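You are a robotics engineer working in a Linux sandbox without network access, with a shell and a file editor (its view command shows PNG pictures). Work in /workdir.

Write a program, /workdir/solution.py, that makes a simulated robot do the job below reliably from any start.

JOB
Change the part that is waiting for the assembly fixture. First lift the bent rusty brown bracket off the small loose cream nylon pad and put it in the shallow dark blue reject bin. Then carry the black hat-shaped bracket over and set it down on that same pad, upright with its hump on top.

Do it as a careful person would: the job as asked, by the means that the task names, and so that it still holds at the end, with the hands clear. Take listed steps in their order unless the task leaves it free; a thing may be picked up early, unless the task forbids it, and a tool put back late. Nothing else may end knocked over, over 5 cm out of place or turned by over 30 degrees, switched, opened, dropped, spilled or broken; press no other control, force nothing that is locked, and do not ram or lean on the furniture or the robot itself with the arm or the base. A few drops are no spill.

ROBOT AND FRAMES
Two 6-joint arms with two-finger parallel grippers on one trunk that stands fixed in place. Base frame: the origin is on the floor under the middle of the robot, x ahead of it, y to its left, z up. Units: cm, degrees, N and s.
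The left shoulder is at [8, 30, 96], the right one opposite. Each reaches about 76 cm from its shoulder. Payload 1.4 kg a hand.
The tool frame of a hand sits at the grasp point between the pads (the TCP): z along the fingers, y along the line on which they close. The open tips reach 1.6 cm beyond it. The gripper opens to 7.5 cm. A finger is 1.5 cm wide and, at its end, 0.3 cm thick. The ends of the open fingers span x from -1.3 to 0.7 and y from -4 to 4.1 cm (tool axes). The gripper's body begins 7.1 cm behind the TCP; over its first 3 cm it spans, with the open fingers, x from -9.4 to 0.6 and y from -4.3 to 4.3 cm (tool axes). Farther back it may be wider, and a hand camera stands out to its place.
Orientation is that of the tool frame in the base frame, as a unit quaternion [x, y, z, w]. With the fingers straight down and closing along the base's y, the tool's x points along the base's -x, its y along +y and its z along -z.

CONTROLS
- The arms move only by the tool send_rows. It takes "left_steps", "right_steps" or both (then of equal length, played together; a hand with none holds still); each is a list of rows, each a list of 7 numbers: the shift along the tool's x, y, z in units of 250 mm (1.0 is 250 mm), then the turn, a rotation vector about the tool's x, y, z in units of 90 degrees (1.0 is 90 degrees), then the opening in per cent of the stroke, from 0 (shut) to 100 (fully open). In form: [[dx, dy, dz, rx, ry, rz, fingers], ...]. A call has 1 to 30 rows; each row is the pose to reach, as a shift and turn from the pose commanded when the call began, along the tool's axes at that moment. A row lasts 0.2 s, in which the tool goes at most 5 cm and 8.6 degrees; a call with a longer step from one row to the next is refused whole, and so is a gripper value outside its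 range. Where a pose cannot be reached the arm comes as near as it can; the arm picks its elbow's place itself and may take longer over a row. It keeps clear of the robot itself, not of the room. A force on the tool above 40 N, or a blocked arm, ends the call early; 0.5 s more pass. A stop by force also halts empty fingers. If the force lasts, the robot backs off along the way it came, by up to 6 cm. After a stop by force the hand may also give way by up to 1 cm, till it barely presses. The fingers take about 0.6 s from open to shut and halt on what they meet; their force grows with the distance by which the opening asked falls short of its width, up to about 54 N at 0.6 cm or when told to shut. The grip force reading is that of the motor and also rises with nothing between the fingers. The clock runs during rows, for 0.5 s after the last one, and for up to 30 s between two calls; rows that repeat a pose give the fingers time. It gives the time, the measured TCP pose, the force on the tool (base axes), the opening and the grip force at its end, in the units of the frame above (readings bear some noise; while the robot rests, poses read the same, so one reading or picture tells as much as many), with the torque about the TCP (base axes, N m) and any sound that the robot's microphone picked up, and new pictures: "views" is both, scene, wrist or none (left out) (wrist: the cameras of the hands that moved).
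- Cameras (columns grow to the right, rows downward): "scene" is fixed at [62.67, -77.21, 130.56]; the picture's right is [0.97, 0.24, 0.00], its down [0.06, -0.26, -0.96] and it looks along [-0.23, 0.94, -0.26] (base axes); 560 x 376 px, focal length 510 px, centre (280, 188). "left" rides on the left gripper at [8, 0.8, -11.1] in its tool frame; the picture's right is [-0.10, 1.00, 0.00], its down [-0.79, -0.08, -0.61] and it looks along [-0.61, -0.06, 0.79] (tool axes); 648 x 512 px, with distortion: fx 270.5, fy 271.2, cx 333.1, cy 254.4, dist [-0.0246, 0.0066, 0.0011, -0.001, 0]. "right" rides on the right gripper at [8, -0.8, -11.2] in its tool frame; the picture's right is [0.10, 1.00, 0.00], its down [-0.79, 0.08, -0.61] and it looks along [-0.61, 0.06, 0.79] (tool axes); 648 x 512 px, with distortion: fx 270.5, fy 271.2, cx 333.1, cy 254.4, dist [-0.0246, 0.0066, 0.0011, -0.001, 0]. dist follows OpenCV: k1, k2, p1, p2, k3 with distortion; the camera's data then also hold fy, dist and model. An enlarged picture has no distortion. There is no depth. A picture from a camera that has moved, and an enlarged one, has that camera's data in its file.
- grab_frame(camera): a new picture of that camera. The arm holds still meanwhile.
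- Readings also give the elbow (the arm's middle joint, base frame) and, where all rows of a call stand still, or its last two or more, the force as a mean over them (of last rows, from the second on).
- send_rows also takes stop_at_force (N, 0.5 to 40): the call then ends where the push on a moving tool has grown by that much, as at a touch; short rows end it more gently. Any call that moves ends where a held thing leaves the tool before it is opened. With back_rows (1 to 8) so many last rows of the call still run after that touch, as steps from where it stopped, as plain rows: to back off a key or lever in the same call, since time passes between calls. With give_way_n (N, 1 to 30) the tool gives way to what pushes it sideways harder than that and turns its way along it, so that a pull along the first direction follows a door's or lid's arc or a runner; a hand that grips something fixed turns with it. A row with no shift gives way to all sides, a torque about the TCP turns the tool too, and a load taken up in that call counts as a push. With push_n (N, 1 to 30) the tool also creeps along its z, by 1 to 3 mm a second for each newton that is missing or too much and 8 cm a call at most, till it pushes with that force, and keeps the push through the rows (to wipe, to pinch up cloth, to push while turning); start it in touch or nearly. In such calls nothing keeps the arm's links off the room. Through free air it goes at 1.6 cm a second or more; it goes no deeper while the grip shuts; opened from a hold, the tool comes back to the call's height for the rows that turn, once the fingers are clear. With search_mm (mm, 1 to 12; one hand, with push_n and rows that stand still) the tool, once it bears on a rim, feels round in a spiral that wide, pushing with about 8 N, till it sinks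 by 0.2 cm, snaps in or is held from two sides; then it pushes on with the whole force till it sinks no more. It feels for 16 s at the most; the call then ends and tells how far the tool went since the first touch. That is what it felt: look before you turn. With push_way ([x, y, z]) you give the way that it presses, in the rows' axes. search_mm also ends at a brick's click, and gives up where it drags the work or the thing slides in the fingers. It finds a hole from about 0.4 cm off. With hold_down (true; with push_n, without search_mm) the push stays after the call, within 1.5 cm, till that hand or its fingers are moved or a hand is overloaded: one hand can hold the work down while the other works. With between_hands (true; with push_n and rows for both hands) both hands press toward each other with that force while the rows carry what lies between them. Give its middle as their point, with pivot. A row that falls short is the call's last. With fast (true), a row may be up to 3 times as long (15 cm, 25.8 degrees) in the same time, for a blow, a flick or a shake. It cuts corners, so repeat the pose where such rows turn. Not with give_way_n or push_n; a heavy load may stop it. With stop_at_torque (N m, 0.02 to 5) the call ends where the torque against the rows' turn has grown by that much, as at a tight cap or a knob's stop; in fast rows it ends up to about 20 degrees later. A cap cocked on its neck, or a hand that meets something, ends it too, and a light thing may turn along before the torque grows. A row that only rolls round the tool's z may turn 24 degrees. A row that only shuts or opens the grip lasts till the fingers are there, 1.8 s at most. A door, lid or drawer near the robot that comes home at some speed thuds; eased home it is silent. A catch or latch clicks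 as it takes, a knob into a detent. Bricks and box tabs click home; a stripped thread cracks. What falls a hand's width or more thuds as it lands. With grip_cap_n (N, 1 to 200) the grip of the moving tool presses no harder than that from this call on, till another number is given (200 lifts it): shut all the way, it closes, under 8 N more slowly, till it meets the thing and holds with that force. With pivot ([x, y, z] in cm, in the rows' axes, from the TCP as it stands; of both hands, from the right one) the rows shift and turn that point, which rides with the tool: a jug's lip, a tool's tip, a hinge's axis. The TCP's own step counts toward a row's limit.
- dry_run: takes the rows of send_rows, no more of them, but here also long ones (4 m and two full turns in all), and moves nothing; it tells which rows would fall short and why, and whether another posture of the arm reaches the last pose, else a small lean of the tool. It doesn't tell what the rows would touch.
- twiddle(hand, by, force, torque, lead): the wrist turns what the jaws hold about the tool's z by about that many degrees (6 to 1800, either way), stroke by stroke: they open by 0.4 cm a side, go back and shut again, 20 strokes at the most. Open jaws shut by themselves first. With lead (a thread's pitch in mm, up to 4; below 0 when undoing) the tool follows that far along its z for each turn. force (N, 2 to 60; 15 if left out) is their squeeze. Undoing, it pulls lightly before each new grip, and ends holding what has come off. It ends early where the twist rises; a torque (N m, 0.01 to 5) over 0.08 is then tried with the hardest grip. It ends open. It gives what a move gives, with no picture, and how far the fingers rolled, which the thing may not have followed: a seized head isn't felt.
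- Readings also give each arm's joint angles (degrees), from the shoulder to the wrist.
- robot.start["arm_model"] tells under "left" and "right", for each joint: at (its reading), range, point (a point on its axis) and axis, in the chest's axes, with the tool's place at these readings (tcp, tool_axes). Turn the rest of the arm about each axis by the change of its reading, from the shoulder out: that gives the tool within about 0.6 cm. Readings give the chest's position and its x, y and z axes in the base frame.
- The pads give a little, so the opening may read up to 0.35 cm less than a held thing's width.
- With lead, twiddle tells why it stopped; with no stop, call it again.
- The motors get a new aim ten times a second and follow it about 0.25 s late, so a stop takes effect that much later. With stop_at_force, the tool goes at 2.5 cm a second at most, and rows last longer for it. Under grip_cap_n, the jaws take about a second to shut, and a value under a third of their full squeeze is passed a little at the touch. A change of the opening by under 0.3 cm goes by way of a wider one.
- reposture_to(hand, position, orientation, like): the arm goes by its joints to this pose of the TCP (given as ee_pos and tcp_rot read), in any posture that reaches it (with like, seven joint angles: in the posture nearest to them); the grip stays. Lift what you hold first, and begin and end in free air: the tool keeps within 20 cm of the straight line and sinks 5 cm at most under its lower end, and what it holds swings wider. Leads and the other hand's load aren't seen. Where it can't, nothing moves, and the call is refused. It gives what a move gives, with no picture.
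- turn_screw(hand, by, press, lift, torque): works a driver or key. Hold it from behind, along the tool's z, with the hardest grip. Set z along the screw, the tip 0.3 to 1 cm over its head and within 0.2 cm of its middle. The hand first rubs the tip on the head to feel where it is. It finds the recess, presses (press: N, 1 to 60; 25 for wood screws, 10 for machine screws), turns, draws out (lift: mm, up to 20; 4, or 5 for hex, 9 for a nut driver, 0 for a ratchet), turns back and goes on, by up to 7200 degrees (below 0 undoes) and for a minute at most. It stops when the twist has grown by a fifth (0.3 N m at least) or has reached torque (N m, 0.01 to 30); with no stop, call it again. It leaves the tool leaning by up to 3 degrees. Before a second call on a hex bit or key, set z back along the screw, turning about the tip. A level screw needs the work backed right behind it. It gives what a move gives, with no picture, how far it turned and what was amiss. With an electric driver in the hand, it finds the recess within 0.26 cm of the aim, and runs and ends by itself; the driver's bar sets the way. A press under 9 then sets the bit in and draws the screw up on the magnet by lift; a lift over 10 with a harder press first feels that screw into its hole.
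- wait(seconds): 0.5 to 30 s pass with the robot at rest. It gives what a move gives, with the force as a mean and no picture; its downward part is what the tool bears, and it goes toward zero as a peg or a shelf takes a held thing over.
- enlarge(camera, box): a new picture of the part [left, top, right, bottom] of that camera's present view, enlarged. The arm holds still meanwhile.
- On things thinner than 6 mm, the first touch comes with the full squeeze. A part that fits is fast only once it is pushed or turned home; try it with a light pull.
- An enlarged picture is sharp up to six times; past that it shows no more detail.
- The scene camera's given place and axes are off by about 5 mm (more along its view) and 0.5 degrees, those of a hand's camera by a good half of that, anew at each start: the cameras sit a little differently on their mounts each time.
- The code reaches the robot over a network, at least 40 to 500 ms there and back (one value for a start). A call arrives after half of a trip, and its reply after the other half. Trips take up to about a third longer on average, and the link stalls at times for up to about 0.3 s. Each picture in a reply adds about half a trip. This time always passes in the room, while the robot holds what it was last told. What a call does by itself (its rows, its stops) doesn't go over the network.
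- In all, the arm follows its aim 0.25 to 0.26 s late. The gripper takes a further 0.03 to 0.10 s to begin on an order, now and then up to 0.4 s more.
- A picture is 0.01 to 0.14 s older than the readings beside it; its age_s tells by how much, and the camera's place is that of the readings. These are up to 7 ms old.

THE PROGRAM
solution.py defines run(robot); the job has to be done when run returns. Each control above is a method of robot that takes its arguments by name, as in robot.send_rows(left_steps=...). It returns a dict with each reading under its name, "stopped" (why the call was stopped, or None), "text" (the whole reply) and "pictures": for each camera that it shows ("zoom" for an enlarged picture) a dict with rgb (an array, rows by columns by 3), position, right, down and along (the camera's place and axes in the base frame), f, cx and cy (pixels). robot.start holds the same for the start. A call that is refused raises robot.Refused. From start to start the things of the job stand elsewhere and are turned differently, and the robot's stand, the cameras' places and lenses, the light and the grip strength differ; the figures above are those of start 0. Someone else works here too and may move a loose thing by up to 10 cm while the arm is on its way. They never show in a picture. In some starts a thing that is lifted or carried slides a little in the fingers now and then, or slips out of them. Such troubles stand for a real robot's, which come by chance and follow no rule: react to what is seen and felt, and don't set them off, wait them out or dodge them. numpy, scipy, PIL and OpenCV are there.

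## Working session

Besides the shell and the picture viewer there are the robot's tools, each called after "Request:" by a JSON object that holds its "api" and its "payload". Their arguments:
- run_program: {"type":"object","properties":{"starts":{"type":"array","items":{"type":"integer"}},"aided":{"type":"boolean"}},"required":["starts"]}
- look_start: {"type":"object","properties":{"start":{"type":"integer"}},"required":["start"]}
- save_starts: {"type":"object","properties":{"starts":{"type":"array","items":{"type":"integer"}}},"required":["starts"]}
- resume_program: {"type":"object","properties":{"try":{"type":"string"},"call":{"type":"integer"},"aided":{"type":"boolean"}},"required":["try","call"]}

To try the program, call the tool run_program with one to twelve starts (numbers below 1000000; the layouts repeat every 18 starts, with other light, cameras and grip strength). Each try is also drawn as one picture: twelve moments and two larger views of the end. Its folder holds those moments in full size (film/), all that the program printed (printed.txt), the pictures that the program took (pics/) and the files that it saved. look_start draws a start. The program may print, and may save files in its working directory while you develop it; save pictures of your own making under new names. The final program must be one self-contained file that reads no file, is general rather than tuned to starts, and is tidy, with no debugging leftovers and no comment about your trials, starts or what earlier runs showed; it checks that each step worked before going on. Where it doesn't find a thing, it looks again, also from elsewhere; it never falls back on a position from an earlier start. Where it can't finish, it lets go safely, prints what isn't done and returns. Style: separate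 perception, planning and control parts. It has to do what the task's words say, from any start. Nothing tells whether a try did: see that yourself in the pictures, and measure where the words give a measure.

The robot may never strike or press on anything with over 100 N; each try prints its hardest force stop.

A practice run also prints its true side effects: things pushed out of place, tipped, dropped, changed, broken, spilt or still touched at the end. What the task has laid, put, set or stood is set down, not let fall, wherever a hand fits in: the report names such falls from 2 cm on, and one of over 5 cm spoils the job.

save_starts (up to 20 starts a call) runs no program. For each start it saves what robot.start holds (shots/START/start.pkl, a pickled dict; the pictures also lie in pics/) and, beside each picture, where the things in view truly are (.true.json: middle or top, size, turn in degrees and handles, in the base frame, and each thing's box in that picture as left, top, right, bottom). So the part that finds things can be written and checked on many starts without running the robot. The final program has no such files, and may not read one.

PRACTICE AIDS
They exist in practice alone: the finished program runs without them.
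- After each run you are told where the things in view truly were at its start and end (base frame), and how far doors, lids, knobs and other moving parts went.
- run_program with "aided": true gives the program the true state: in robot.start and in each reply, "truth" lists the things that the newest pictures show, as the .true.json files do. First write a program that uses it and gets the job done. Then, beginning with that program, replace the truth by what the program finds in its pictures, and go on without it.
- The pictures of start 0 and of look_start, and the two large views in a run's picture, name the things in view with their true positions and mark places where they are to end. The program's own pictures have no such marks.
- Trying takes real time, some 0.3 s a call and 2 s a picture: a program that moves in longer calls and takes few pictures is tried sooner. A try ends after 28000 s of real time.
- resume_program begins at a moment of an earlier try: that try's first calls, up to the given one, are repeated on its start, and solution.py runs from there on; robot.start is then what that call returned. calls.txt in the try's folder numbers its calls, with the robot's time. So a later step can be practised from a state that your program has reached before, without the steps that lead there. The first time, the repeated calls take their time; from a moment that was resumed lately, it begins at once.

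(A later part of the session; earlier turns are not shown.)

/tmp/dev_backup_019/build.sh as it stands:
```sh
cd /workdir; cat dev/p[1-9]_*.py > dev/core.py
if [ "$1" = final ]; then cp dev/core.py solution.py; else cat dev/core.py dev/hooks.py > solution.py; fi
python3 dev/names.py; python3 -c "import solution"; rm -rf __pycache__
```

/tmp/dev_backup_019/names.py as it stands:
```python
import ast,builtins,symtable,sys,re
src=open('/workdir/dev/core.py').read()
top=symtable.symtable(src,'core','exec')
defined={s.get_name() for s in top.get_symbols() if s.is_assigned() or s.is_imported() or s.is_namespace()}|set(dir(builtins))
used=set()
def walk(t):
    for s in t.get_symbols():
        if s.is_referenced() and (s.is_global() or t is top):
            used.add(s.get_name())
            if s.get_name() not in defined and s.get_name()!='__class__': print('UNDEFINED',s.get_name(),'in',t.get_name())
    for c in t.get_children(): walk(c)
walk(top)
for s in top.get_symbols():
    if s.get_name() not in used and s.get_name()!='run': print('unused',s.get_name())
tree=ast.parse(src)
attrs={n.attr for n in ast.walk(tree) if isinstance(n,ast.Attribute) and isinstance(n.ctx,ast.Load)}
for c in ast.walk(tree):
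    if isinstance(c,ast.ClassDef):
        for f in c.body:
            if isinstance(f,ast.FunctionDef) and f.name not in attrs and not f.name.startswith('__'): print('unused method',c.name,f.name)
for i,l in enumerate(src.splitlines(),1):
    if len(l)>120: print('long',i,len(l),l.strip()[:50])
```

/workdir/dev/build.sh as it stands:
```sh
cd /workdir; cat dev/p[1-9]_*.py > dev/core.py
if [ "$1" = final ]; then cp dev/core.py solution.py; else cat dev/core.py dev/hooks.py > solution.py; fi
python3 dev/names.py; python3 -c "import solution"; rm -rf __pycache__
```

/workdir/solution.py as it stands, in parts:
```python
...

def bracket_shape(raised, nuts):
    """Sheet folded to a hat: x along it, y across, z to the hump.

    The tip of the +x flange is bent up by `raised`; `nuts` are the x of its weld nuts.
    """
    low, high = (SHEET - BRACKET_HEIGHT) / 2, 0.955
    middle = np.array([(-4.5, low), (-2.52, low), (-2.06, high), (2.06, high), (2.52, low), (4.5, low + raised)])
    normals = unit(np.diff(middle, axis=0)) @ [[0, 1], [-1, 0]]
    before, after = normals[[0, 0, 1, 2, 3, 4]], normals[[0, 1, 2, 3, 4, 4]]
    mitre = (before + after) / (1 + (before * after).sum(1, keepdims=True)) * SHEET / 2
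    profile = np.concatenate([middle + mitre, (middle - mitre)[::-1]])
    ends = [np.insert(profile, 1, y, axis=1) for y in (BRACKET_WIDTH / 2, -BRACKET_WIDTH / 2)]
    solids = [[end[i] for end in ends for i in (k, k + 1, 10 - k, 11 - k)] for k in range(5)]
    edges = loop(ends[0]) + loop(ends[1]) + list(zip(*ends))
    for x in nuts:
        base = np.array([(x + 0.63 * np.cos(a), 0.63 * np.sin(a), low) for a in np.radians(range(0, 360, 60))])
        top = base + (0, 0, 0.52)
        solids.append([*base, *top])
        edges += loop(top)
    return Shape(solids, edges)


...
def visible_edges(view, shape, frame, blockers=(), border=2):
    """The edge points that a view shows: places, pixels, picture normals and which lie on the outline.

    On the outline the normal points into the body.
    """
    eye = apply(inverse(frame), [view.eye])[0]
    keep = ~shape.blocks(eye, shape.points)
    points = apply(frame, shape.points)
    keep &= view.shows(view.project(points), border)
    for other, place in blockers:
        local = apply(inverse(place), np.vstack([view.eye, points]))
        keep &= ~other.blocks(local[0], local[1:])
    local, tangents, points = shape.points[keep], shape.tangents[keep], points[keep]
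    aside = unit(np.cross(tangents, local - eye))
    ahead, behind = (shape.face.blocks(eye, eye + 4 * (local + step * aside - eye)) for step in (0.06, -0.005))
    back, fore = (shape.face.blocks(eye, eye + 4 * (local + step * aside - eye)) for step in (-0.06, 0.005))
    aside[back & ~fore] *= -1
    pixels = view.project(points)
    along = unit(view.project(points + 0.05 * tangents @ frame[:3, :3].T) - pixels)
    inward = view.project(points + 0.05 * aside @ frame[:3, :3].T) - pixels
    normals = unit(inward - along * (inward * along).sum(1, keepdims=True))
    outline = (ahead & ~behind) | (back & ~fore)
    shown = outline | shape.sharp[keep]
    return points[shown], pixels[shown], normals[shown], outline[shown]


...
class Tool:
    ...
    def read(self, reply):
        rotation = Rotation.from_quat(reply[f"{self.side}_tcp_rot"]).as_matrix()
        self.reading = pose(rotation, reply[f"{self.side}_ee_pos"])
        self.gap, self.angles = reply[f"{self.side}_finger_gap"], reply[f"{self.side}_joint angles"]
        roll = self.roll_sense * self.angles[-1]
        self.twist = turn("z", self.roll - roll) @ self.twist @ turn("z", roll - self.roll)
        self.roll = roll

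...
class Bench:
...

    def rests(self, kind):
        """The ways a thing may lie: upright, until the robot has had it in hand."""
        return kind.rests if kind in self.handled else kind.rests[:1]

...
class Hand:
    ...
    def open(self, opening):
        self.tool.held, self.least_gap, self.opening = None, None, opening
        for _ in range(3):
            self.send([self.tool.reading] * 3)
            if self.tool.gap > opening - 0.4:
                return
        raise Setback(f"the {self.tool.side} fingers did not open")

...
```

```bash
cd /workdir && sed -n 1420,1860p solution.py
```

```text
    def nudge(self, height):
        """Raise the arm's aim by a little; gives how far the hand has followed."""
        start = self.tool.reading
        self.send([raised(start, height * share) for share in (0.5, 1, 1)])
        return self.tool.reading[2, 3] - start[2, 3]

    def touch_down(self, height, leeway):
        """Lower the hand till it stays behind its aim, then ease off; False if that is not near the given height.

        The higher up it stalls, the more firmly it presses, since the joints may merely stick.
        """
        above, pressed, play = self.tool.frame[2, 3] - height, 0.0, JOINT_PLAY
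        while above > -leeway and pressed < play + np.clip(above + 0.2, LIGHT_PRESS, FIRM_PRESS):
            sunk = -self.nudge(-FEELING_STEP)
            above, pressed = above - sunk, pressed + FEELING_STEP - sunk
            if sunk > 0.4 * FEELING_STEP:
                pressed = play = 0.0
        risen = self.nudge(pressed)
        if risen > 0.4:
            self.nudge(-risen)
        return -leeway < above < max(leeway - 0.7, 1.2)

    def lift(self, height):
        """Go straight up; with a thing in hand, make up for what the soft joints leave over."""
        end = raised(self.tool.frame, height)
        self.move(end, LIFTING_PACE)
        short = end[2, 3] - self.tool.frame[2, 3]
        if self.tool.held and short > 0.6:
            self.nudge(short)

    def shut(self, force, rows=5):
        """Shut the fingers as far as they go; gives their gap."""
        self.opening = 0.0
        self.send([self.tool.reading] * rows, grip_cap_n=force)
        return self.tool.gap

    def seize(self, kind, grasp):
        """Shut the fingers on a thing, which centres it between them, and check by their gap that they have it.

        Sloping faces get a soft grip, as a hard one may squeeze them out.
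        """
        tool, planned = self.tool, inverse(grasp.frame)
        self.bench.handled.add(kind)
        if abs(self.shut(FULL_GRIP if firm(grasp) else SOFT_GRIP) - grasp.gap) > 0.6:
            self.open(grasp.opening)
            raise Setback(f"the fingers did not close on the {kind.name}")
        miss = offset(planned, inverse(tool.frame) @ self.bench.poses.pop(kind))
        tool.held, tool.grip = kind, inverse(displaced(planned, miss * (1, 0, 1, 0, 1, 0)))
        self.least_gap = grasp.gap - (0.5 if firm(grasp) else 1.2)

    def check_hold(self):
        """Take a close picture of the held thing, from which the camera measures how it sits."""
        self.camera.zoom(self.tool.frame[:3, 3], 9)

    def let_go(self):
        """Open the fingers, and note the thing that they had as lying under them."""
        kind = self.tool.held
        self.bench.poses[kind] = self.bench.grounded(kind, self.tool.load, 45)
        self.bench.fallen[kind] = self.slipped
        self.open(release_opening(self.tool))

    def open(self, opening):
        self.tool.held, self.least_gap, self.opening = None, None, opening
        for _ in range(3):
            self.send([self.tool.reading] * 3)
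            if self.tool.gap > opening - 0.4:
                return
        raise Setback(f"the {self.tool.side} fingers did not open")

    def stand_by(self):
        """Draw back from the table's edge and rise above it."""
        home = home_pose(self.arm)
        back = shift(x=min(home[0, 3] - self.tool.frame[0, 3], 0)) @ self.tool.frame
        for station in (back, raised(back, home[2, 3] - back[2, 3]), home):
            self.move(station)

    def go_home(self):
        if not self.is_at(home_pose(self.arm), 3, 20):
            self.travel(home_pose(self.arm))


# ======================================================================================
# The job
# ======================================================================================

class Job:
    ATTEMPTS = 14

    def __init__(self, robot):
        self.bench = Bench()
        self.hands = [Hand(robot, side, self.bench) for side in SIDES]
        self.scene = Camera(robot, "scene", [hand.tool for hand in self.hands])
        self.arms = [hand.arm for hand in self.hands]
        self.hand = self.hands[0]
        self.bin_watch = None

    def use(self, hand):
        """Give the work to one hand; the other keeps out of its way."""
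        if hand is not self.hand:
            self.hand.go_home()
        self.hand = hand
        return hand

    def note(self, kind, found, camera):
        """Enter where a thing was seen. If it may lie aslant, only a slope that the camera leaves in doubt is removed.

        Until it is moved, the rusty bracket sits aslant on the pad, hides it and so tells where it is.
        """
        bench, untouched, doubt = self.bench, self.bench.untouched(kind), 45
        if untouched or kind in bench.handled:
            propped = untouched or level_distance(bench.poses[PAD], found.pose) < 7
            doubt = 5 if camera is self.scene else 7 if propped else 14
        bench.poses[kind] = bench.grounded(kind, found.pose, doubt)
        if untouched and (PAD not in bench.poses or tilt(bench.poses[kind]) > 1):
            bench.poses[PAD] = pad_under(bench.poses[kind])
            bench.back = bench.poses[PAD][0, 3] + 3

    def look_from_above(self, point):
        """Bring a hand camera to where it sees a point of the table; False if none can get there."""
        hands = [self.hand] if self.hand.tool.held else self.hands
        frames, costs = zip(*(viewpoint(hand.arm, self.bench, np.array([*point, TABLE_Z + 1.5])) for hand in hands))
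        best = np.argmin(costs)
        if np.isfinite(costs[best]):
            self.use(hands[best]).travel(frames[best])
        return np.isfinite(costs[best])

    def locate(self, kind):
        """Find a thing, from one lookout after another; None stands for the scene camera.

        A doubtful sighting tells where to look next. A thing that was lost has to show in a hand camera,
        where a weaker sighting will do if it is at a place where the thing was proven to be.
        """
        bench, lost, hints = self.bench, kind in self.bench.poses, []
        proven = [bench.poses[kind]] if lost else []
        lookouts = [bench.poses[kind][:2, 3], None, bench.poses[BIN][:2, 3]] if lost else [None]
        lookouts += [((bench.back or 56) - 10, y) for y in (-15, -38, 8, 30, -27, -3, 50)]
        while lookouts:
            point = lookouts.pop(0)
            if point is None and not self.hand.tool.held:
                self.hand.go_home()
            if point is not None and not self.look_from_above(point):
                continue
            camera = self.scene if point is None else self.hand.camera
            found = search(camera, bench, kind)
            if found.support > kind.proof:
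                proven.append(found.pose)
            if found.support > kind.proof - 0.1 and near(found, proven) and not (lost and point is None):
                return self.note(kind, found, camera)
            if found.support > kind.proof - 0.25 and not near(found, hints):
                hints.append(found.pose)
                lookouts.insert(0 if point is None else 1, found.pose[:2, 3])
        raise GiveUp(f"no camera finds the {kind.name}")

    def locate_bin(self):
        """Find the bin. A search gives a hint, which the camera of a free hand has to prove from across the table."""
        free, best = [hand for hand in self.hands if not hand.tool.held], Sighting(None)

        def look_across(point):
            hand = min(free, key=lambda hand: abs(hand.arm.foot[1] - point[1]))
            hand.travel(facing_pose(hand.arm, point))
            return hand.camera

        for y in (None, 25, 50, 0, -25, -50):
            hint = search(self.scene if y is None else look_across((50, y)), self.bench, BIN)
            if hint.support > BIN.proof / 2:
                camera, guess = look_across(hint.pose[:2, 3]), self.bench.grounded(BIN, hint.pose, 45)
                best = best_of([best, track_widely(camera.grab(), BIN, guess, 5, camera.blockers())])
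            if shown(best, 0.6, 0.6) and best.detail > 0.75:
                break
        if not shown(best) or best.detail < BIN.proof:
            raise GiveUp(f"no camera finds the {BIN.name}")
        self.bin_watch = BinWatch(self.scene, self.bench.grounded(BIN, best.pose, 45))
        self.bench.poses[BIN] = self.bin_watch.place
        for hand in free:
            hand.go_home()

    def survey(self):
        """Find all the things. Each tells where to seek the next, so all are checked once more if that fails."""
        def locate_all():
            self.locate_bin()
            self.locate(RUSTY)
            self.locate(HAT)

        for hand in self.hands:
            hand.stand_by()
        try:
            locate_all()
        except (GiveUp, Setback) as reason:
            print(f"Looking again: {reason}.")
            locate_all()

    def follow_bin(self):
        """Check whether the bin has left its place, and if so note the new one; True if so."""
        moved = self.bin_watch.moved()
        if moved:
            self.bench.poses[BIN] = self.bin_watch.place
        return moved

    def glance(self, kind, reach):
        """Look with the hand camera where a thing should be."""
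        camera, known = self.hand.camera, self.bench.poses[kind]
        view = camera.grab() if kind is BIN else camera.zoom((known[:3, 3] + self.hand.tool.frame[:3, 3]) / 2, 10)
        find = track_widely if kind is BIN and self.bin_watch.in_doubt else track
        return find(view, kind, known, reach, camera.blockers() + self.bench.blockers(kind))

    def sight(self, kind, reach):
        """Bring the hand and a thing near it into agreement; False if its camera doesn't show the thing."""
        found = self.glance(kind, reach)
        clear = shown(found, 0.58, 0.2) if kind is BIN else shown(found, CERTAIN if kind is PAD else CLEAR)
        frame = self.hand.tool.align(found.pose, self.bench.poses[kind]) if clear else None
        if frame is not None:
            self.bench.poses[kind] = frame
        return frame is not None

    def pick(self, part, target):
        """Take a part up, looking at it anew at each stage of the way down."""
        hand, bench = self.hand, self.bench

        def look(reach):
            if not self.sight(part, reach) and view_room(bench, hand.tool.frame, bench.poses[part][:3, 3]) > 0.5:
                raise Setback(f"the {part.name} is not where it was")

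        def choose():
            best = choose_grasp(hand.arm, bench, part, target)
            if best is None:
                raise Setback(f"the {hand.tool.side} hand has no grasp on the {part.name}")
            hand.opening = max(best.opening, OPENING)
            return best

        def above(height):
            return hand.arm.within_reach(backed_off(bench.poses[part] @ grasp.frame, height))

        def approach():
            if bench.in_bin(bench.poses[part]):
                hand.travel(raised(above(HOVER), BIN_HEIGHT - 2))
                self.sight(BIN, 3.5)
                hand.settle(above(HOVER), 0.5, 0.8)
            else:
                hand.travel(above(HOVER))
                self.follow_bin()
            look(4.0)

        grasp = choose()
        approach()
        grasp = choose()
        if not hand.is_at(above(HOVER), 2.5, 20):
            approach()
        hand.settle(above(HOVER - 1), 1.0, 2.0)
        hand.opening = grasp.opening
        hand.settle(above(2.9), 0.5, 0.8)
        look(2.0)
        hand.settle(above(2.4), 0.3, 1.2)
        for most_up in (0.3, 0.3, 0.55):
            hand.settle(above(0), 0.2, 0.15)
            look(1.5)
            along, across, up = grasp_error(hand.tool.frame, above(0))
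            if along < 0.7 and across < 0.4 and up < most_up:
                hand.seize(part, grasp)
                hand.lift(CARRY)
                hand.check_hold()
                return
            if max(along, across, up) > 1.2:
                break
        hand.arm.snags.append(above(0))
        raise Setback(f"the fingers did not get round the {part.name}")

    def aim(self, target):
        goal = choose_goal(self.hand.arm, self.bench, target)
        if not np.isfinite(goal.costs):
            raise Setback(f"the {self.hand.tool.held.name} cannot be set down as it is held")
        return goal

    def tool_at(self, goal, height):
        return raised(placed(self.bench, goal) @ self.hand.tool.grip, height)

    def carry(self, target):
        """Bring the held part over its target, as low as it can go, and give the goal there."""
        hand, base, height = self.hand, target.base, CARRY
        if base is BIN:
            goal, height = self.aim(target), BIN_HEIGHT + 2.5
            if not self.bench.in_bin(hand.tool.load):
                hand.move(drawn_out(hand.arm, self.bench))
            elif way_room(hand.arm, self.bench, [hand.tool.frame, self.tool_at(goal, 2)]) > 0.8:
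                return goal
        for _ in range(4):
            hand.travel(self.tool_at(self.aim(target), height))
            self.follow_bin()
            if base is None:
                hand.check_hold()
            elif not self.sight(base, 3.5) and (base is PAD or self.bin_watch.in_doubt):
                if height > HOVER:
                    raise Setback(f"the {base.name} does not show where it was")
                height = HOVER + 0.5
                continue
            goal = self.aim(target)
            if hand.is_at(self.tool_at(goal, height), 3.5, 25):
                hand.settle(self.tool_at(goal, height), 0.8, 1.3)
                return goal
        raise Setback(f"the {hand.tool.held.name} did not come over its place")

    def place(self, target):
        """Set the held part down at a target, let go and check that it lies there."""
        hand, bench, part = self.hand, self.bench, self.hand.tool.held
        goal = self.carry(target)
        if goal.base is BIN and not bench.in_bin(hand.tool.load):
            hand.settle(self.tool_at(goal, 7), 0.6, 1.2)
            if self.follow_bin():
                raise Setback("the bin has moved")
        hand.settle(self.tool_at(goal, 2), 0.4, 0.9)
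        if goal.base is PAD:
            found = self.glance(PAD, 0.6)
            if found.seen > 0.15 and found.support < 0.3:
                raise Setback("the pad is not under the hat bracket")
        elif view_room(bench, hand.tool.frame, hand.tool.load[:3, 3]) > 1.5:
            hand.check_hold()
        if goal.base is not BIN:
            hand.settle(self.tool_at(goal, 1.5), 0.25, 1.5)
        if not hand.touch_down(self.tool_at(goal, 0)[2, 3], 0.9 if goal.base is PAD else 2.5):
            raise Setback(f"the {part.name} did not come to rest where it should")
        hand.let_go()
        hand.lift(BIN_HEIGHT + 2 if goal.base is BIN else HOVER)
        found = self.glance(part, 2.5)
        if not shown(found, CLEAR) and self.look_from_above(bench.poses[part][:2, 3]):
            found = self.glance(part, 3.5)
        if not shown(found, CLEAR):
            raise Setback(f"the {part.name} does not show where it was set down")
        self.note(part, found, self.hand.camera)

    def shed(self, part):
        """After a slip, empty the hand: a part that is still caught askew in it is let down where there is room."""
        hand, bench = self.hand, self.bench
        if hand.shut(SOFT_GRIP, rows=15) > SHEET / 2:
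            into_bin = part is RUSTY and bench.over_bin(hand.tool.frame)
            goal = self.aim(bin_target() if into_bin else table_target(bench, part))
            hand.travel(self.tool_at(goal, HOVER))
            hand.touch_down(self.tool_at(goal, 0)[2, 3], 1.0)
        hand.let_go()

    def back_off(self):
        """Raise the hand clear of the work; empty it first if its part has slipped."""
        hand = self.hand
        if hand.slipped:
            self.shed(hand.tool.held)
        height = 9 if hand.tool.held and not self.bench.over_bin(hand.tool.frame) else 14
        hand.lift(max(TABLE_Z + height - hand.tool.frame[2, 3], 0))

    def recover(self, part):
        """After a setback: get the hand clear and see anew where things are."""
        hand = self.hand
        self.back_off()
        self.follow_bin()
        if self.bin_watch.in_doubt and self.bench.over_bin(hand.tool.frame) and not self.sight(BIN, 3.5):
            self.locate_bin()
        if not hand.tool.held:
            hand.open(OPENING)
            self.locate(part)
        elif part is RUSTY:
            hand.check_hold()
        elif not self.sight(PAD, 3.5):
            self.locate(PAD)

    def arrived(self, part):
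        if self.hand.tool.held:
            return False
        frame = self.bench.poses[part]
        if part is RUSTY:
            return self.bench.in_bin(frame)
        centred = level_distance(frame, self.bench.poses[PAD]) < 1.3
        return centred and tilt(frame) < 1 and lowest(HAT, frame) > TABLE_Z + 1

    def advance(self, part, target):
        """Bring a part to its target, or to a stopover if that takes another hand or grasp; False if there's no way."""
        first = target
        if not self.hand.tool.held:
            self.follow_bin()
            plan = plan_pick(self.arms, self.bench, part, target)
            if plan is None:
                return False
            index, first = plan
            self.use(self.hands[index])
            self.pick(part, first)
            self.follow_bin()
        if not np.isfinite(choose_goal(self.hand.arm, self.bench, first).costs):
            first = stopover(self.arms, self.bench, part, target, part.rests)
        self.place(first)
        return True

    def bring(self, part, target):
        """Go on until a part has been set down at its target. One that has fallen is taken up again."""
        unsure = False
        for _ in range(self.ATTEMPTS):
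            try:
                if unsure:
                    self.recover(part)
                if self.arrived(part) and not self.bench.fallen[part]:
                    return
                advanced = self.advance(part, target)
                if unsure and not advanced:
                    break
                unsure = not advanced
            except Setback as setback:
                print(f"Looking again: {setback}.")
                unsure = True
        if not self.arrived(part):
            raise GiveUp(f"the hands cannot get the {part.name} to its place")
        if self.bench.fallen[part]:
            print(f"The {part.name} fell into its place and could not be taken up to be set down.")

    def withdraw(self):
        """Put down what a hand still holds, and get the hands clear."""
        hand = self.hand
        for _ in range(3):
            try:
                self.back_off()
                if hand.tool.held:
                    self.follow_bin()
                    self.place(table_target(self.bench, hand.tool.held))
                hand.go_home()
                return
            except Setback as setback:
                print(f"Withdrawing again: {setback}.")
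        print("The hands may not be clear.")


def run(robot):
    job = Job(robot)
    to_do = ["the rusty bracket is not in the reject bin", "the hat bracket is not on the pad"]
    try:
        job.survey()
        job.bring(RUSTY, bin_target())
        to_do.pop(0)
        job.bring(HAT, pad_target())
        print("Done: the rusty bracket is in the reject bin and the hat bracket stands on the pad.")
    except (GiveUp, Setback, robot.Refused) as reason:
        print(f"Not done: {' and '.join(to_do)} ({reason}).")
    job.withdraw()
```

View /workdir/dev/t.png

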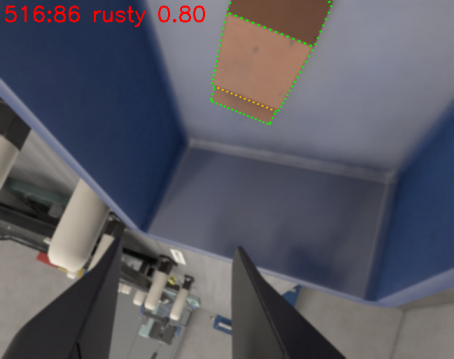

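```bash
cd /workdir && grep -n "def bracket_shape\|shown = outline\|bench.back or 56\|def rests" dev/p*.py && cat dev/ed.py && python3 - <<'E'
import sys,glob
sys.path.insert(0,'dev')
def sub(old,new):
    hits=[p for p in sorted(glob.glob('dev/p[1-9]_*.py')) if old in open(p).read()]
    assert len(hits)==1,(old,hits)
    s=open(hits[0]).read(); assert s.count(old)==1,old
    open(hits[0],'w').write(s.replace(old,new))
sub("def bracket_shape(raised, nuts):","def bracket_shape(bend, nuts):")
sub("is bent up by `raised`;","is bent up by `bend`;")
sub("(4.5, low + raised)","(4.5, low + bend)")
sub("""    shown = outline | shape.sharp[keep]
    return points[shown], pixels[shown], normals[shown], outline[shown]""","""    marked = outline | shape.sharp[keep]
    return points[marked], pixels[marked], normals[marked], outline[marked]""")
sub("""        lookouts += [((bench.back or 56) - 10, y) for y in (-15, -38, 8, 30, -27, -3, 50)]
""","""        lookouts += bench.lookouts()
""")
sub("""    def rests(self, kind):
""","""    def lookouts(self):
        \"\"\"Points from above which hand cameras cover the table; well in front while the fixture's place is unknown.\"\"\"
        return [(self.back - 10 if self.back else 46, y) for y in (-15, -38, 8, 30, -27, -3, 50)]

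    def rests(self, kind):
""")
E
sh dev/build.sh final && awk 'length>120' solution.py; wc -l solution.py; grep -n -i "truth\|open(\|pickle\|imwrite\|trial\|start [0-9]\|runs/" solution.py; python3 -m pyflakes solution.py 2>&1 | head
```

```text
dev/p1_geometry.py:150:def bracket_shape(raised, nuts):
dev/p2_fit.py:102:    shown = outline | shape.sharp[keep]
dev/p4_state.py:184:    def rests(self, kind):
dev/p7_job.py:57:        lookouts += [((bench.back or 56) - 10, y) for y in (-15, -38, 8, 30, -27, -3, 50)]
def ed(path,*pairs):
    s=open(path).read()
    for a,b in zip(pairs[::2],pairs[1::2]):
        assert s.count(a)>=1,(path,a)
        s=s.replace(a,b)
    open(path,'w').write(s)
def between(path,a,b,new):
    s=open(path).read(); i=s.index(a); j=s.index(b,i+1) if b else len(s)
    open(path,'w').write(s[:i]+new+s[j:])
1860 solution.py
1469:            self.open(grasp.opening)
1484:        self.open(release_opening(self.tool))
1486:    def open(self, opening):
1779:            hand.open(OPENING)
python3.13: No module named pyflakes
```

Request:
{"api": "run_program", "payload": {"starts": [600,601,602,603,604,605,606,607,608,609,610,611]}}

```text
start 600: the program ran to its end; ended at 273 s after 158 calls; force stops 0; side effects: none; picture: runs/051_start600/film.png
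truly, at the start (base frame, cm): bent rusty bracket middle [53.0, -6.1, 91.9], turned -90.0 degrees; blue reject bin middle [43.3, 26.5, 95.0], turned -13.0 degrees; black hat bracket middle [41.7, -25.2, 91.1], turned -55.0 degrees; spare nylon rest pad middle [53.0, -6.3, 90.7], turned -90.0 degrees; reset button middle [63.3, -64.0, 98.3], slid to -0.0 (shut 0.0, open 0.4)
truly, at the end (base frame, cm): bent rusty bracket middle [43.4, 22.0, 91.5], turned -85.0 degrees; blue reject bin middle [43.3, 26.5, 95.0], turned -13.0 degrees; black hat bracket middle [52.9, -6.4, 92.5], turned -27.0 degrees; spare nylon rest pad middle [52.9, -6.5, 90.7], turned -90.0 degrees; fixture clamp switch middle [63.3, -44.0, 98.8], turned to 0.0 degrees (shut 0.0, open 90.0)
truly, parts that move: reset button slides from 0 (shut) to 4 (open) mm: -0 at the start, -0 to -0 on the way, -0 at the end; fixture clamp switch turns from 0 (shut) to 90 (open) degrees: 0 at the start, 0 to 0 on the way, 0 at the end; gun test button slides from 0 (shut) to 4 (open) mm: -0 at the start, -0 to -0 on the way, -0 at the end; main switch turns from 0 (shut) to 90 (open) degrees: 90 at the start, 90 to 90 on the way, 90 at the end; far clamp switch turns from 0 (shut) to 90 (open) degrees: 90 at the start, 90 to 90 on the way, 90 at the end
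Looking again: the rusty bracket has slipped.
Done: the rusty bracket is in the reject bin and the hat bracket stands on the pad.

start 601: the program ran to its end; ended at 225 s after 128 calls; force stops 0; side effects: none; picture: runs/051_start601/film.png
truly, at the start (base frame, cm): bent rusty bracket middle [58.0, -9.5, 91.9], turned -90.0 degrees; blue reject bin middle [51.8, 15.2, 95.0], turned -132.0 degrees; black hat bracket middle [50.6, -31.3, 91.1], turned -157.0 degrees; spare nylon rest pad middle [58.0, -9.7, 90.7], turned -90.0 degrees
truly, at the end (base frame, cm): bent rusty bracket middle [46.0, 18.2, 91.5], turned -41.0 degrees; blue reject bin middle [51.8, 15.2, 95.0], turned -131.0 degrees; black hat bracket middle [58.7, -9.7, 92.5], turned -147.0 degrees; spare nylon rest pad middle [57.9, -9.8, 90.7], turned -90.0 degrees
truly, parts that move: fixture clamp switch turns from 0 (shut) to 90 (open) degrees: 0 at the start, 0 to 0 on the way, 0 at the end; gun test button slides from 0 (shut) to 4 (open) mm: -0 at the start, -0 to -0 on the way, -0 at the end; reset button slides from 0 (shut) to 4 (open) mm: -0 at the start, -0 to -0 on the way, -0 at the end; front right clamp arm turns from 0 (shut) to 115 (open) degrees: 115 at the start, 115 to 115 on the way, 115 at the end
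Done: the rusty bracket is in the reject bin and the hat bracket stands on the pad.

start 602: the program ran to its end; ended at 216 s after 132 calls; force stops 0; side effects: none; picture: runs/051_start602/film.png
truly, at the start (base frame, cm): bent rusty bracket middle [58.0, -0.3, 91.9], turned -90.0 degrees; blue reject bin middle [49.6, 22.6, 95.0], turned -1.0 degrees; black hat bracket middle [50.5, -17.8, 91.1], turned 125.0 degrees; spare nylon rest pad middle [58.0, -0.5, 90.7], turned -90.0 degrees
truly, at the end (base frame, cm): bent rusty bracket middle [50.0, 27.2, 91.5], turned 72.0 degrees; blue reject bin middle [49.6, 22.6, 95.0], turned -1.0 degrees; black hat bracket middle [58.1, -0.9, 92.5], turned -139.0 degrees; spare nylon rest pad middle [57.9, -0.9, 90.7], turned -90.0 degrees
truly, parts that move: fixture clamp switch turns from 0 (shut) to 90 (open) degrees: 0 at the start, 0 to 0 on the way, 0 at the end; front left clamp arm turns from 0 (shut) to 115 (open) degrees: 115 at the start, 115 to 115 on the way, 115 at the end; main switch turns from 0 (shut) to 90 (open) degrees: 90 at the start, 90 to 90 on the way, 90 at the end; gun test button slides from 0 (shut) to 4 (open) mm: -0 at the start, -0 to -0 on the way, -0 at the end
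Done: the rusty bracket is in the reject bin and the hat bracket stands on the pad.

start 603: the program ran to its end; ended at 265 s after 160 calls; force stops 0; side effects: none; picture: runs/051_start603/film.png
truly, at the start (base frame, cm): bent rusty bracket middle [63.0, -4.4, 91.9], turned -90.0 degrees; blue reject bin middle [50.3, 35.3, 95.0], turned -179.0 degrees; black hat bracket middle [64.7, -27.5, 91.1], turned 0.0 degrees; spare nylon rest pad middle [63.0, -4.6, 90.7], turned -90.0 degrees; fixture clamp switch middle [73.3, -39.0, 98.8], turned to 0.0 degrees (shut 0.0, open 90.0)
truly, at the end (base frame, cm): bent rusty bracket middle [50.6, 30.9, 91.5], turned -72.0 degrees; blue reject bin middle [50.3, 35.3, 95.0], turned -179.0 degrees; black hat bracket middle [63.3, -5.0, 92.5], turned 29.0 degrees; spare nylon rest pad middle [63.2, -5.0, 90.7], turned -88.0 degrees
truly, parts that move: fixture clamp switch turns from 0 (shut) to 90 (open) degrees: 0 at the start, 0 to 0 on the way, 0 at the end; main switch turns from 0 (shut) to 90 (open) degrees: 90 at the start, 90 to 90 on the way, 90 at the end; front right clamp arm turns from 0 (shut) to 115 (open) degrees: 115 at the start, 115 to 115 on the way, 115 at the end; gun test button slides from 0 (shut) to 4 (open) mm: -0 at the start, -0 to -0 on the way, -0 at the end; far clamp switch turns from 0 (shut) to 90 (open) degrees: 90 at the start, 90 to 90 on the way, 90 at the end; reset button slides from 0 (shut) to 4 (open) mm: -0 at the start, -0 to -0 on the way, -0 at the end; emergency stop button slides from 0 (shut) to 8 (open) mm: 0 at the start, 0 to 0 on the way, 0 at the end; air valve lever turns from 0 (shut) to 90 (open) degrees: 90 at the start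, 90 to 90 on the way, 90 at the end
Looking again: the rusty bracket has slipped.
Looking again: the rusty bracket has slipped.
Looking again: the hat bracket is not where it was.
Done: the rusty bracket is in the reject bin and the hat bracket stands on the pad.

start 604: the program ran to its end; ended at 253 s after 164 calls; force stops 0; side effects: none; picture: runs/051_start604/film.png
truly, at the start (base frame, cm): bent rusty bracket middle [53.0, 9.4, 91.9], turned -90.0 degrees; blue reject bin middle [45.8, 34.4, 95.0], turned -7.0 degrees; black hat bracket middle [41.1, -3.8, 91.1], turned -79.0 degrees; spare nylon rest pad middle [53.0, 9.2, 90.7], turned -90.0 degrees
truly, at the end (base frame, cm): bent rusty bracket middle [47.3, 35.3, 91.5], turned -80.0 degrees; blue reject bin middle [45.8, 34.4, 95.0], turned -7.0 degrees; black hat bracket middle [53.2, 9.3, 92.5], turned -149.0 degrees; spare nylon rest pad middle [53.0, 9.2, 90.7], turned -90.0 degrees; fixture clamp switch middle [63.3, -49.0, 98.8], turned to 0.0 degrees (shut 0.0, open 90.0)
truly, parts that move: front left clamp arm turns from 0 (shut) to 115 (open) degrees: 115 at the start, 115 to 115 on the way, 115 at the end; fixture clamp switch turns from 0 (shut) to 90 (open) degrees: 0 at the start, 0 to 0 on the way, 0 at the end
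Looking again: the hat bracket is not where it was.
Looking again: the hat bracket is not where it was.
Done: the rusty bracket is in the reject bin and the hat bracket stands on the pad.

start 605: the program ran to its end; ended at 193 s after 126 calls; force stops 0; side effects: none; picture: runs/051_start605/film.png
truly, at the start (base frame, cm): bent rusty bracket middle [58.0, 0.3, 91.9], turned -90.0 degrees; blue reject bin middle [46.7, 33.6, 95.0], turned 3.0 degrees; black hat bracket middle [48.3, -14.0, 91.1], turned -62.0 degrees; spare nylon rest pad middle [58.0, 0.1, 90.7], turned -90.0 degrees
truly, at the end (base frame, cm): bent rusty bracket middle [46.3, 29.1, 91.5], turned -87.0 degrees; blue reject bin middle [46.7, 33.6, 95.0], turned 3.0 degrees; black hat bracket middle [58.0, 0.3, 92.5], turned 31.0 degrees; spare nylon rest pad middle [57.9, 0.2, 90.7], turned -89.0 degrees
truly, parts that move: front left clamp arm turns from 0 (shut) to 115 (open) degrees: 115 at the start, 115 to 115 on the way, 115 at the end; fixture clamp switch turns from 0 (shut) to 90 (open) degrees: 0 at the start, 0 to 0 on the way, 0 at the end
Done: the rusty bracket is in the reject bin and the hat bracket stands on the pad.

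start 606: the program ran to its end; ended at 254 s after 143 calls; force stops 0; side effects: none; picture: runs/051_start606/film.png
truly, at the start (base frame, cm): bent rusty bracket middle [53.0, -21.1, 91.9], turned -90.0 degrees; blue reject bin middle [46.7, 8.5, 95.0], turned 8.0 degrees; black hat bracket middle [42.3, -43.7, 91.1], turned -27.0 degrees; spare nylon rest pad middle [53.0, -21.3, 90.7], turned -90.0 degrees
truly, at the end (base frame, cm): blue reject bin middle [46.7, 8.5, 95.0], turned 8.0 degrees; black hat bracket middle [53.5, -21.2, 92.5], turned -20.0 degrees; spare nylon rest pad middle [52.9, -21.5, 90.7], turned -90.0 degrees; fixture clamp switch middle [63.3, -49.0, 98.8], turned to 0.0 degrees (shut 0.0, open 90.0)
truly, parts that move: fixture clamp switch turns from 0 (shut) to 90 (open) degrees: 0 at the start, 0 to 0 on the way, 0 at the end; front right clamp arm turns from 0 (shut) to 115 (open) degrees: 115 at the start, 115 to 115 on the way, 115 at the end; gun test button slides from 0 (shut) to 4 (open) mm: -0 at the start, -0 to -0 on the way, -0 at the end; main switch turns from 0 (shut) to 90 (open) degrees: 90 at the start, 90 to 90 on the way, 90 at the end; far clamp switch turns from 0 (shut) to 90 (open) degrees: 90 at the start, 90 to 90 on the way, 90 at the end; emergency stop button slides from 0 (shut) to 8 (open) mm: 0 at the start, 0 to 0 on the way, 0 at the end
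Looking again: the rusty bracket has slipped.
Done: the rusty bracket is in the reject bin and the hat bracket stands on the pad.

start 607: the program ran to its end; ended at 226 s after 126 calls; force stops 0; side effects: none; picture: runs/051_start607/film.png
truly, at the start (base frame, cm): bent rusty bracket middle [63.0, -7.7, 91.9], turned -90.0 degrees; blue reject bin middle [52.9, 30.2, 95.0], turned 16.0 degrees; black hat bracket middle [52.2, -9.5, 91.1], turned -53.0 degrees; spare nylon rest pad middle [63.0, -7.9, 90.7], turned -90.0 degrees
truly, at the end (base frame, cm): bent rusty bracket middle [55.4, 26.5, 91.5], turned -56.0 degrees; blue reject bin middle [52.9, 30.2, 95.0], turned 16.0 degrees; black hat bracket middle [63.1, -7.9, 92.5], turned 32.0 degrees; spare nylon rest pad middle [63.0, -7.9, 90.7], turned -90.0 degrees
truly, parts that move: front left clamp arm turns from 0 (shut) to 115 (open) degrees: 115 at the start, 115 to 115 on the way, 115 at the end
Done: the rusty bracket is in the reject bin and the hat bracket stands on the pad.

start 608: the program ran to its end; ended at 233 s after 137 calls; force stops 0; side effects: none; picture: runs/051_start608/film.png
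truly, at the start (base frame, cm): bent rusty bracket middle [53.0, 5.0, 91.9], turned -90.0 degrees; blue reject bin middle [46.8, 42.8, 95.0], turned -169.0 degrees; black hat bracket middle [42.7, -10.8, 91.1], turned 177.0 degrees; spare nylon rest pad middle [53.0, 4.8, 90.7], turned -90.0 degrees; gun test button middle [63.3, -59.0, 98.3], slid to -0.0 (shut 0.0, open 0.4)
truly, at the end (base frame, cm): bent rusty bracket middle [46.6, 44.3, 91.5], turned -97.0 degrees; blue reject bin middle [46.8, 42.8, 95.0], turned -169.0 degrees; black hat bracket middle [53.1, 5.0, 92.5], turned -152.0 degrees; spare nylon rest pad middle [52.9, 4.9, 90.7], turned -90.0 degrees
truly, parts that move: gun test button slides from 0 (shut) to 4 (open) mm: -0 at the start, -0 to -0 on the way, -0 at the end; front left clamp arm turns from 0 (shut) to 115 (open) degrees: 115 at the start, 115 to 115 on the way, 115 at the end; fixture clamp switch turns from 0 (shut) to 90 (open) degrees: 0 at the start, 0 to 0 on the way, 0 at the end; main switch turns from 0 (shut) to 90 (open) degrees: 90 at the start, 90 to 90 on the way, 90 at the end
Looking again: the hat bracket is not where it was.
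Done: the rusty bracket is in the reject bin and the hat bracket stands on the pad.

start 609: the program ran to its end; ended at 513 s after 264 calls; force stops 0; side effects: none; picture: runs/051_start609/film.png
truly, at the start (base frame, cm): bent rusty bracket middle [58.0, 1.6, 91.9], turned -90.0 degrees; blue reject bin middle [46.9, 26.8, 95.0], turned -171.0 degrees; black hat bracket middle [53.2, -24.9, 91.1], turned 83.0 degrees; spare nylon rest pad middle [58.0, 1.4, 90.7], turned -90.0 degrees
truly, at the end (base frame, cm): bent rusty bracket middle [58.1, 6.1, 92.0], turned -87.0 degrees; blue reject bin middle [46.9, 26.9, 95.0], turned -171.0 degrees; black hat bracket middle [53.2, -24.9, 91.1], turned 83.0 degrees; spare nylon rest pad middle [58.5, 2.6, 90.7], turned -95.0 degrees
truly, parts that move: front left clamp arm turns from 0 (shut) to 115 (open) degrees: 115 at the start, 115 to 115 on the way, 115 at the end
Looking again: the rusty bracket has slipped.
Looking again: the fingers did not get round the rusty bracket.
Looking again: the fingers did not get round the rusty bracket.
Looking again: the fingers did not get round the rusty bracket.
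Looking again: the fingers did not get round the rusty bracket.
Looking again: the fingers did not get round the rusty bracket.
Looking again: the right hand did not get through (it fell short).
Looking again: the fingers did not get round the rusty bracket.
Looking again: the fingers did not get round the rusty bracket.
Not done: the rusty bracket is not in the reject bin and the hat bracket is not on the pad (the hands cannot get the rusty bracket to its place).

start 610: the program ran to its end; ended at 215 s after 128 calls; force stops 0; side effects: none; picture: runs/051_start610/film.png
truly, at the start (base frame, cm): bent rusty bracket middle [53.0, -7.2, 91.9], turned -90.0 degrees; blue reject bin middle [43.4, 24.4, 95.0], turned 8.0 degrees; black hat bracket middle [36.3, -19.8, 91.1], turned -14.0 degrees; spare nylon rest pad middle [53.0, -7.4, 90.7], turned -90.0 degrees
truly, at the end (base frame, cm): bent rusty bracket middle [44.2, 20.1, 91.5], turned -82.0 degrees; blue reject bin middle [43.4, 24.4, 95.0], turned 8.0 degrees; black hat bracket middle [53.0, -7.2, 92.5], turned -27.0 degrees; spare nylon rest pad middle [53.0, -7.5, 90.7], turned -90.0 degrees
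truly, parts that move: fixture clamp switch turns from 0 (shut) to 90 (open) degrees: 0 at the start, 0 to 0 on the way, 0 at the end; main switch turns from 0 (shut) to 90 (open) degrees: 90 at the start, 90 to 90 on the way, 90 at the end
Done: the rusty bracket is in the reject bin and the hat bracket stands on the pad.

start 611: the program ran to its end; ended at 261 s after 138 calls; force stops 0; side effects: none; picture: runs/051_start611/film.png
truly, at the start (base frame, cm): bent rusty bracket middle [68.0, -16.6, 91.9], turned -90.0 degrees; blue reject bin middle [57.8, 16.2, 95.0], turned 178.0 degrees; black hat bracket middle [59.8, -30.9, 91.1], turned 113.0 degrees; spare nylon rest pad middle [68.0, -16.8, 90.7], turned -90.0 degrees
truly, at the end (base frame, cm): bent rusty bracket middle [57.9, 11.9, 91.5], turned -75.0 degrees; blue reject bin middle [57.8, 16.2, 95.0], turned 178.0 degrees; black hat bracket middle [68.2, -16.8, 92.5], turned -150.0 degrees; spare nylon rest pad middle [68.0, -16.8, 90.7], turned -90.0 degrees
truly, parts that move: fixture clamp switch turns from 0 (shut) to 90 (open) degrees: 0 at the start, 0 to 0 on the way, 0 at the end; main switch turns from 0 (shut) to 90 (open) degrees: 90 at the start, 90 to 90 on the way, 90 at the end; gun test button slides from 0 (shut) to 4 (open) mm: -0 at the start, -0 to -0 on the way, -0 at the end; far clamp switch turns from 0 (shut) to 90 (open) degrees: 90 at the start, 90 to 90 on the way, 90 at the end; front right clamp arm turns from 0 (shut) to 115 (open) degrees: 115 at the start, 115 to 115 on the way, 115 at the end
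Done: the rusty bracket is in the reject bin and the hat bracket stands on the pad.
```

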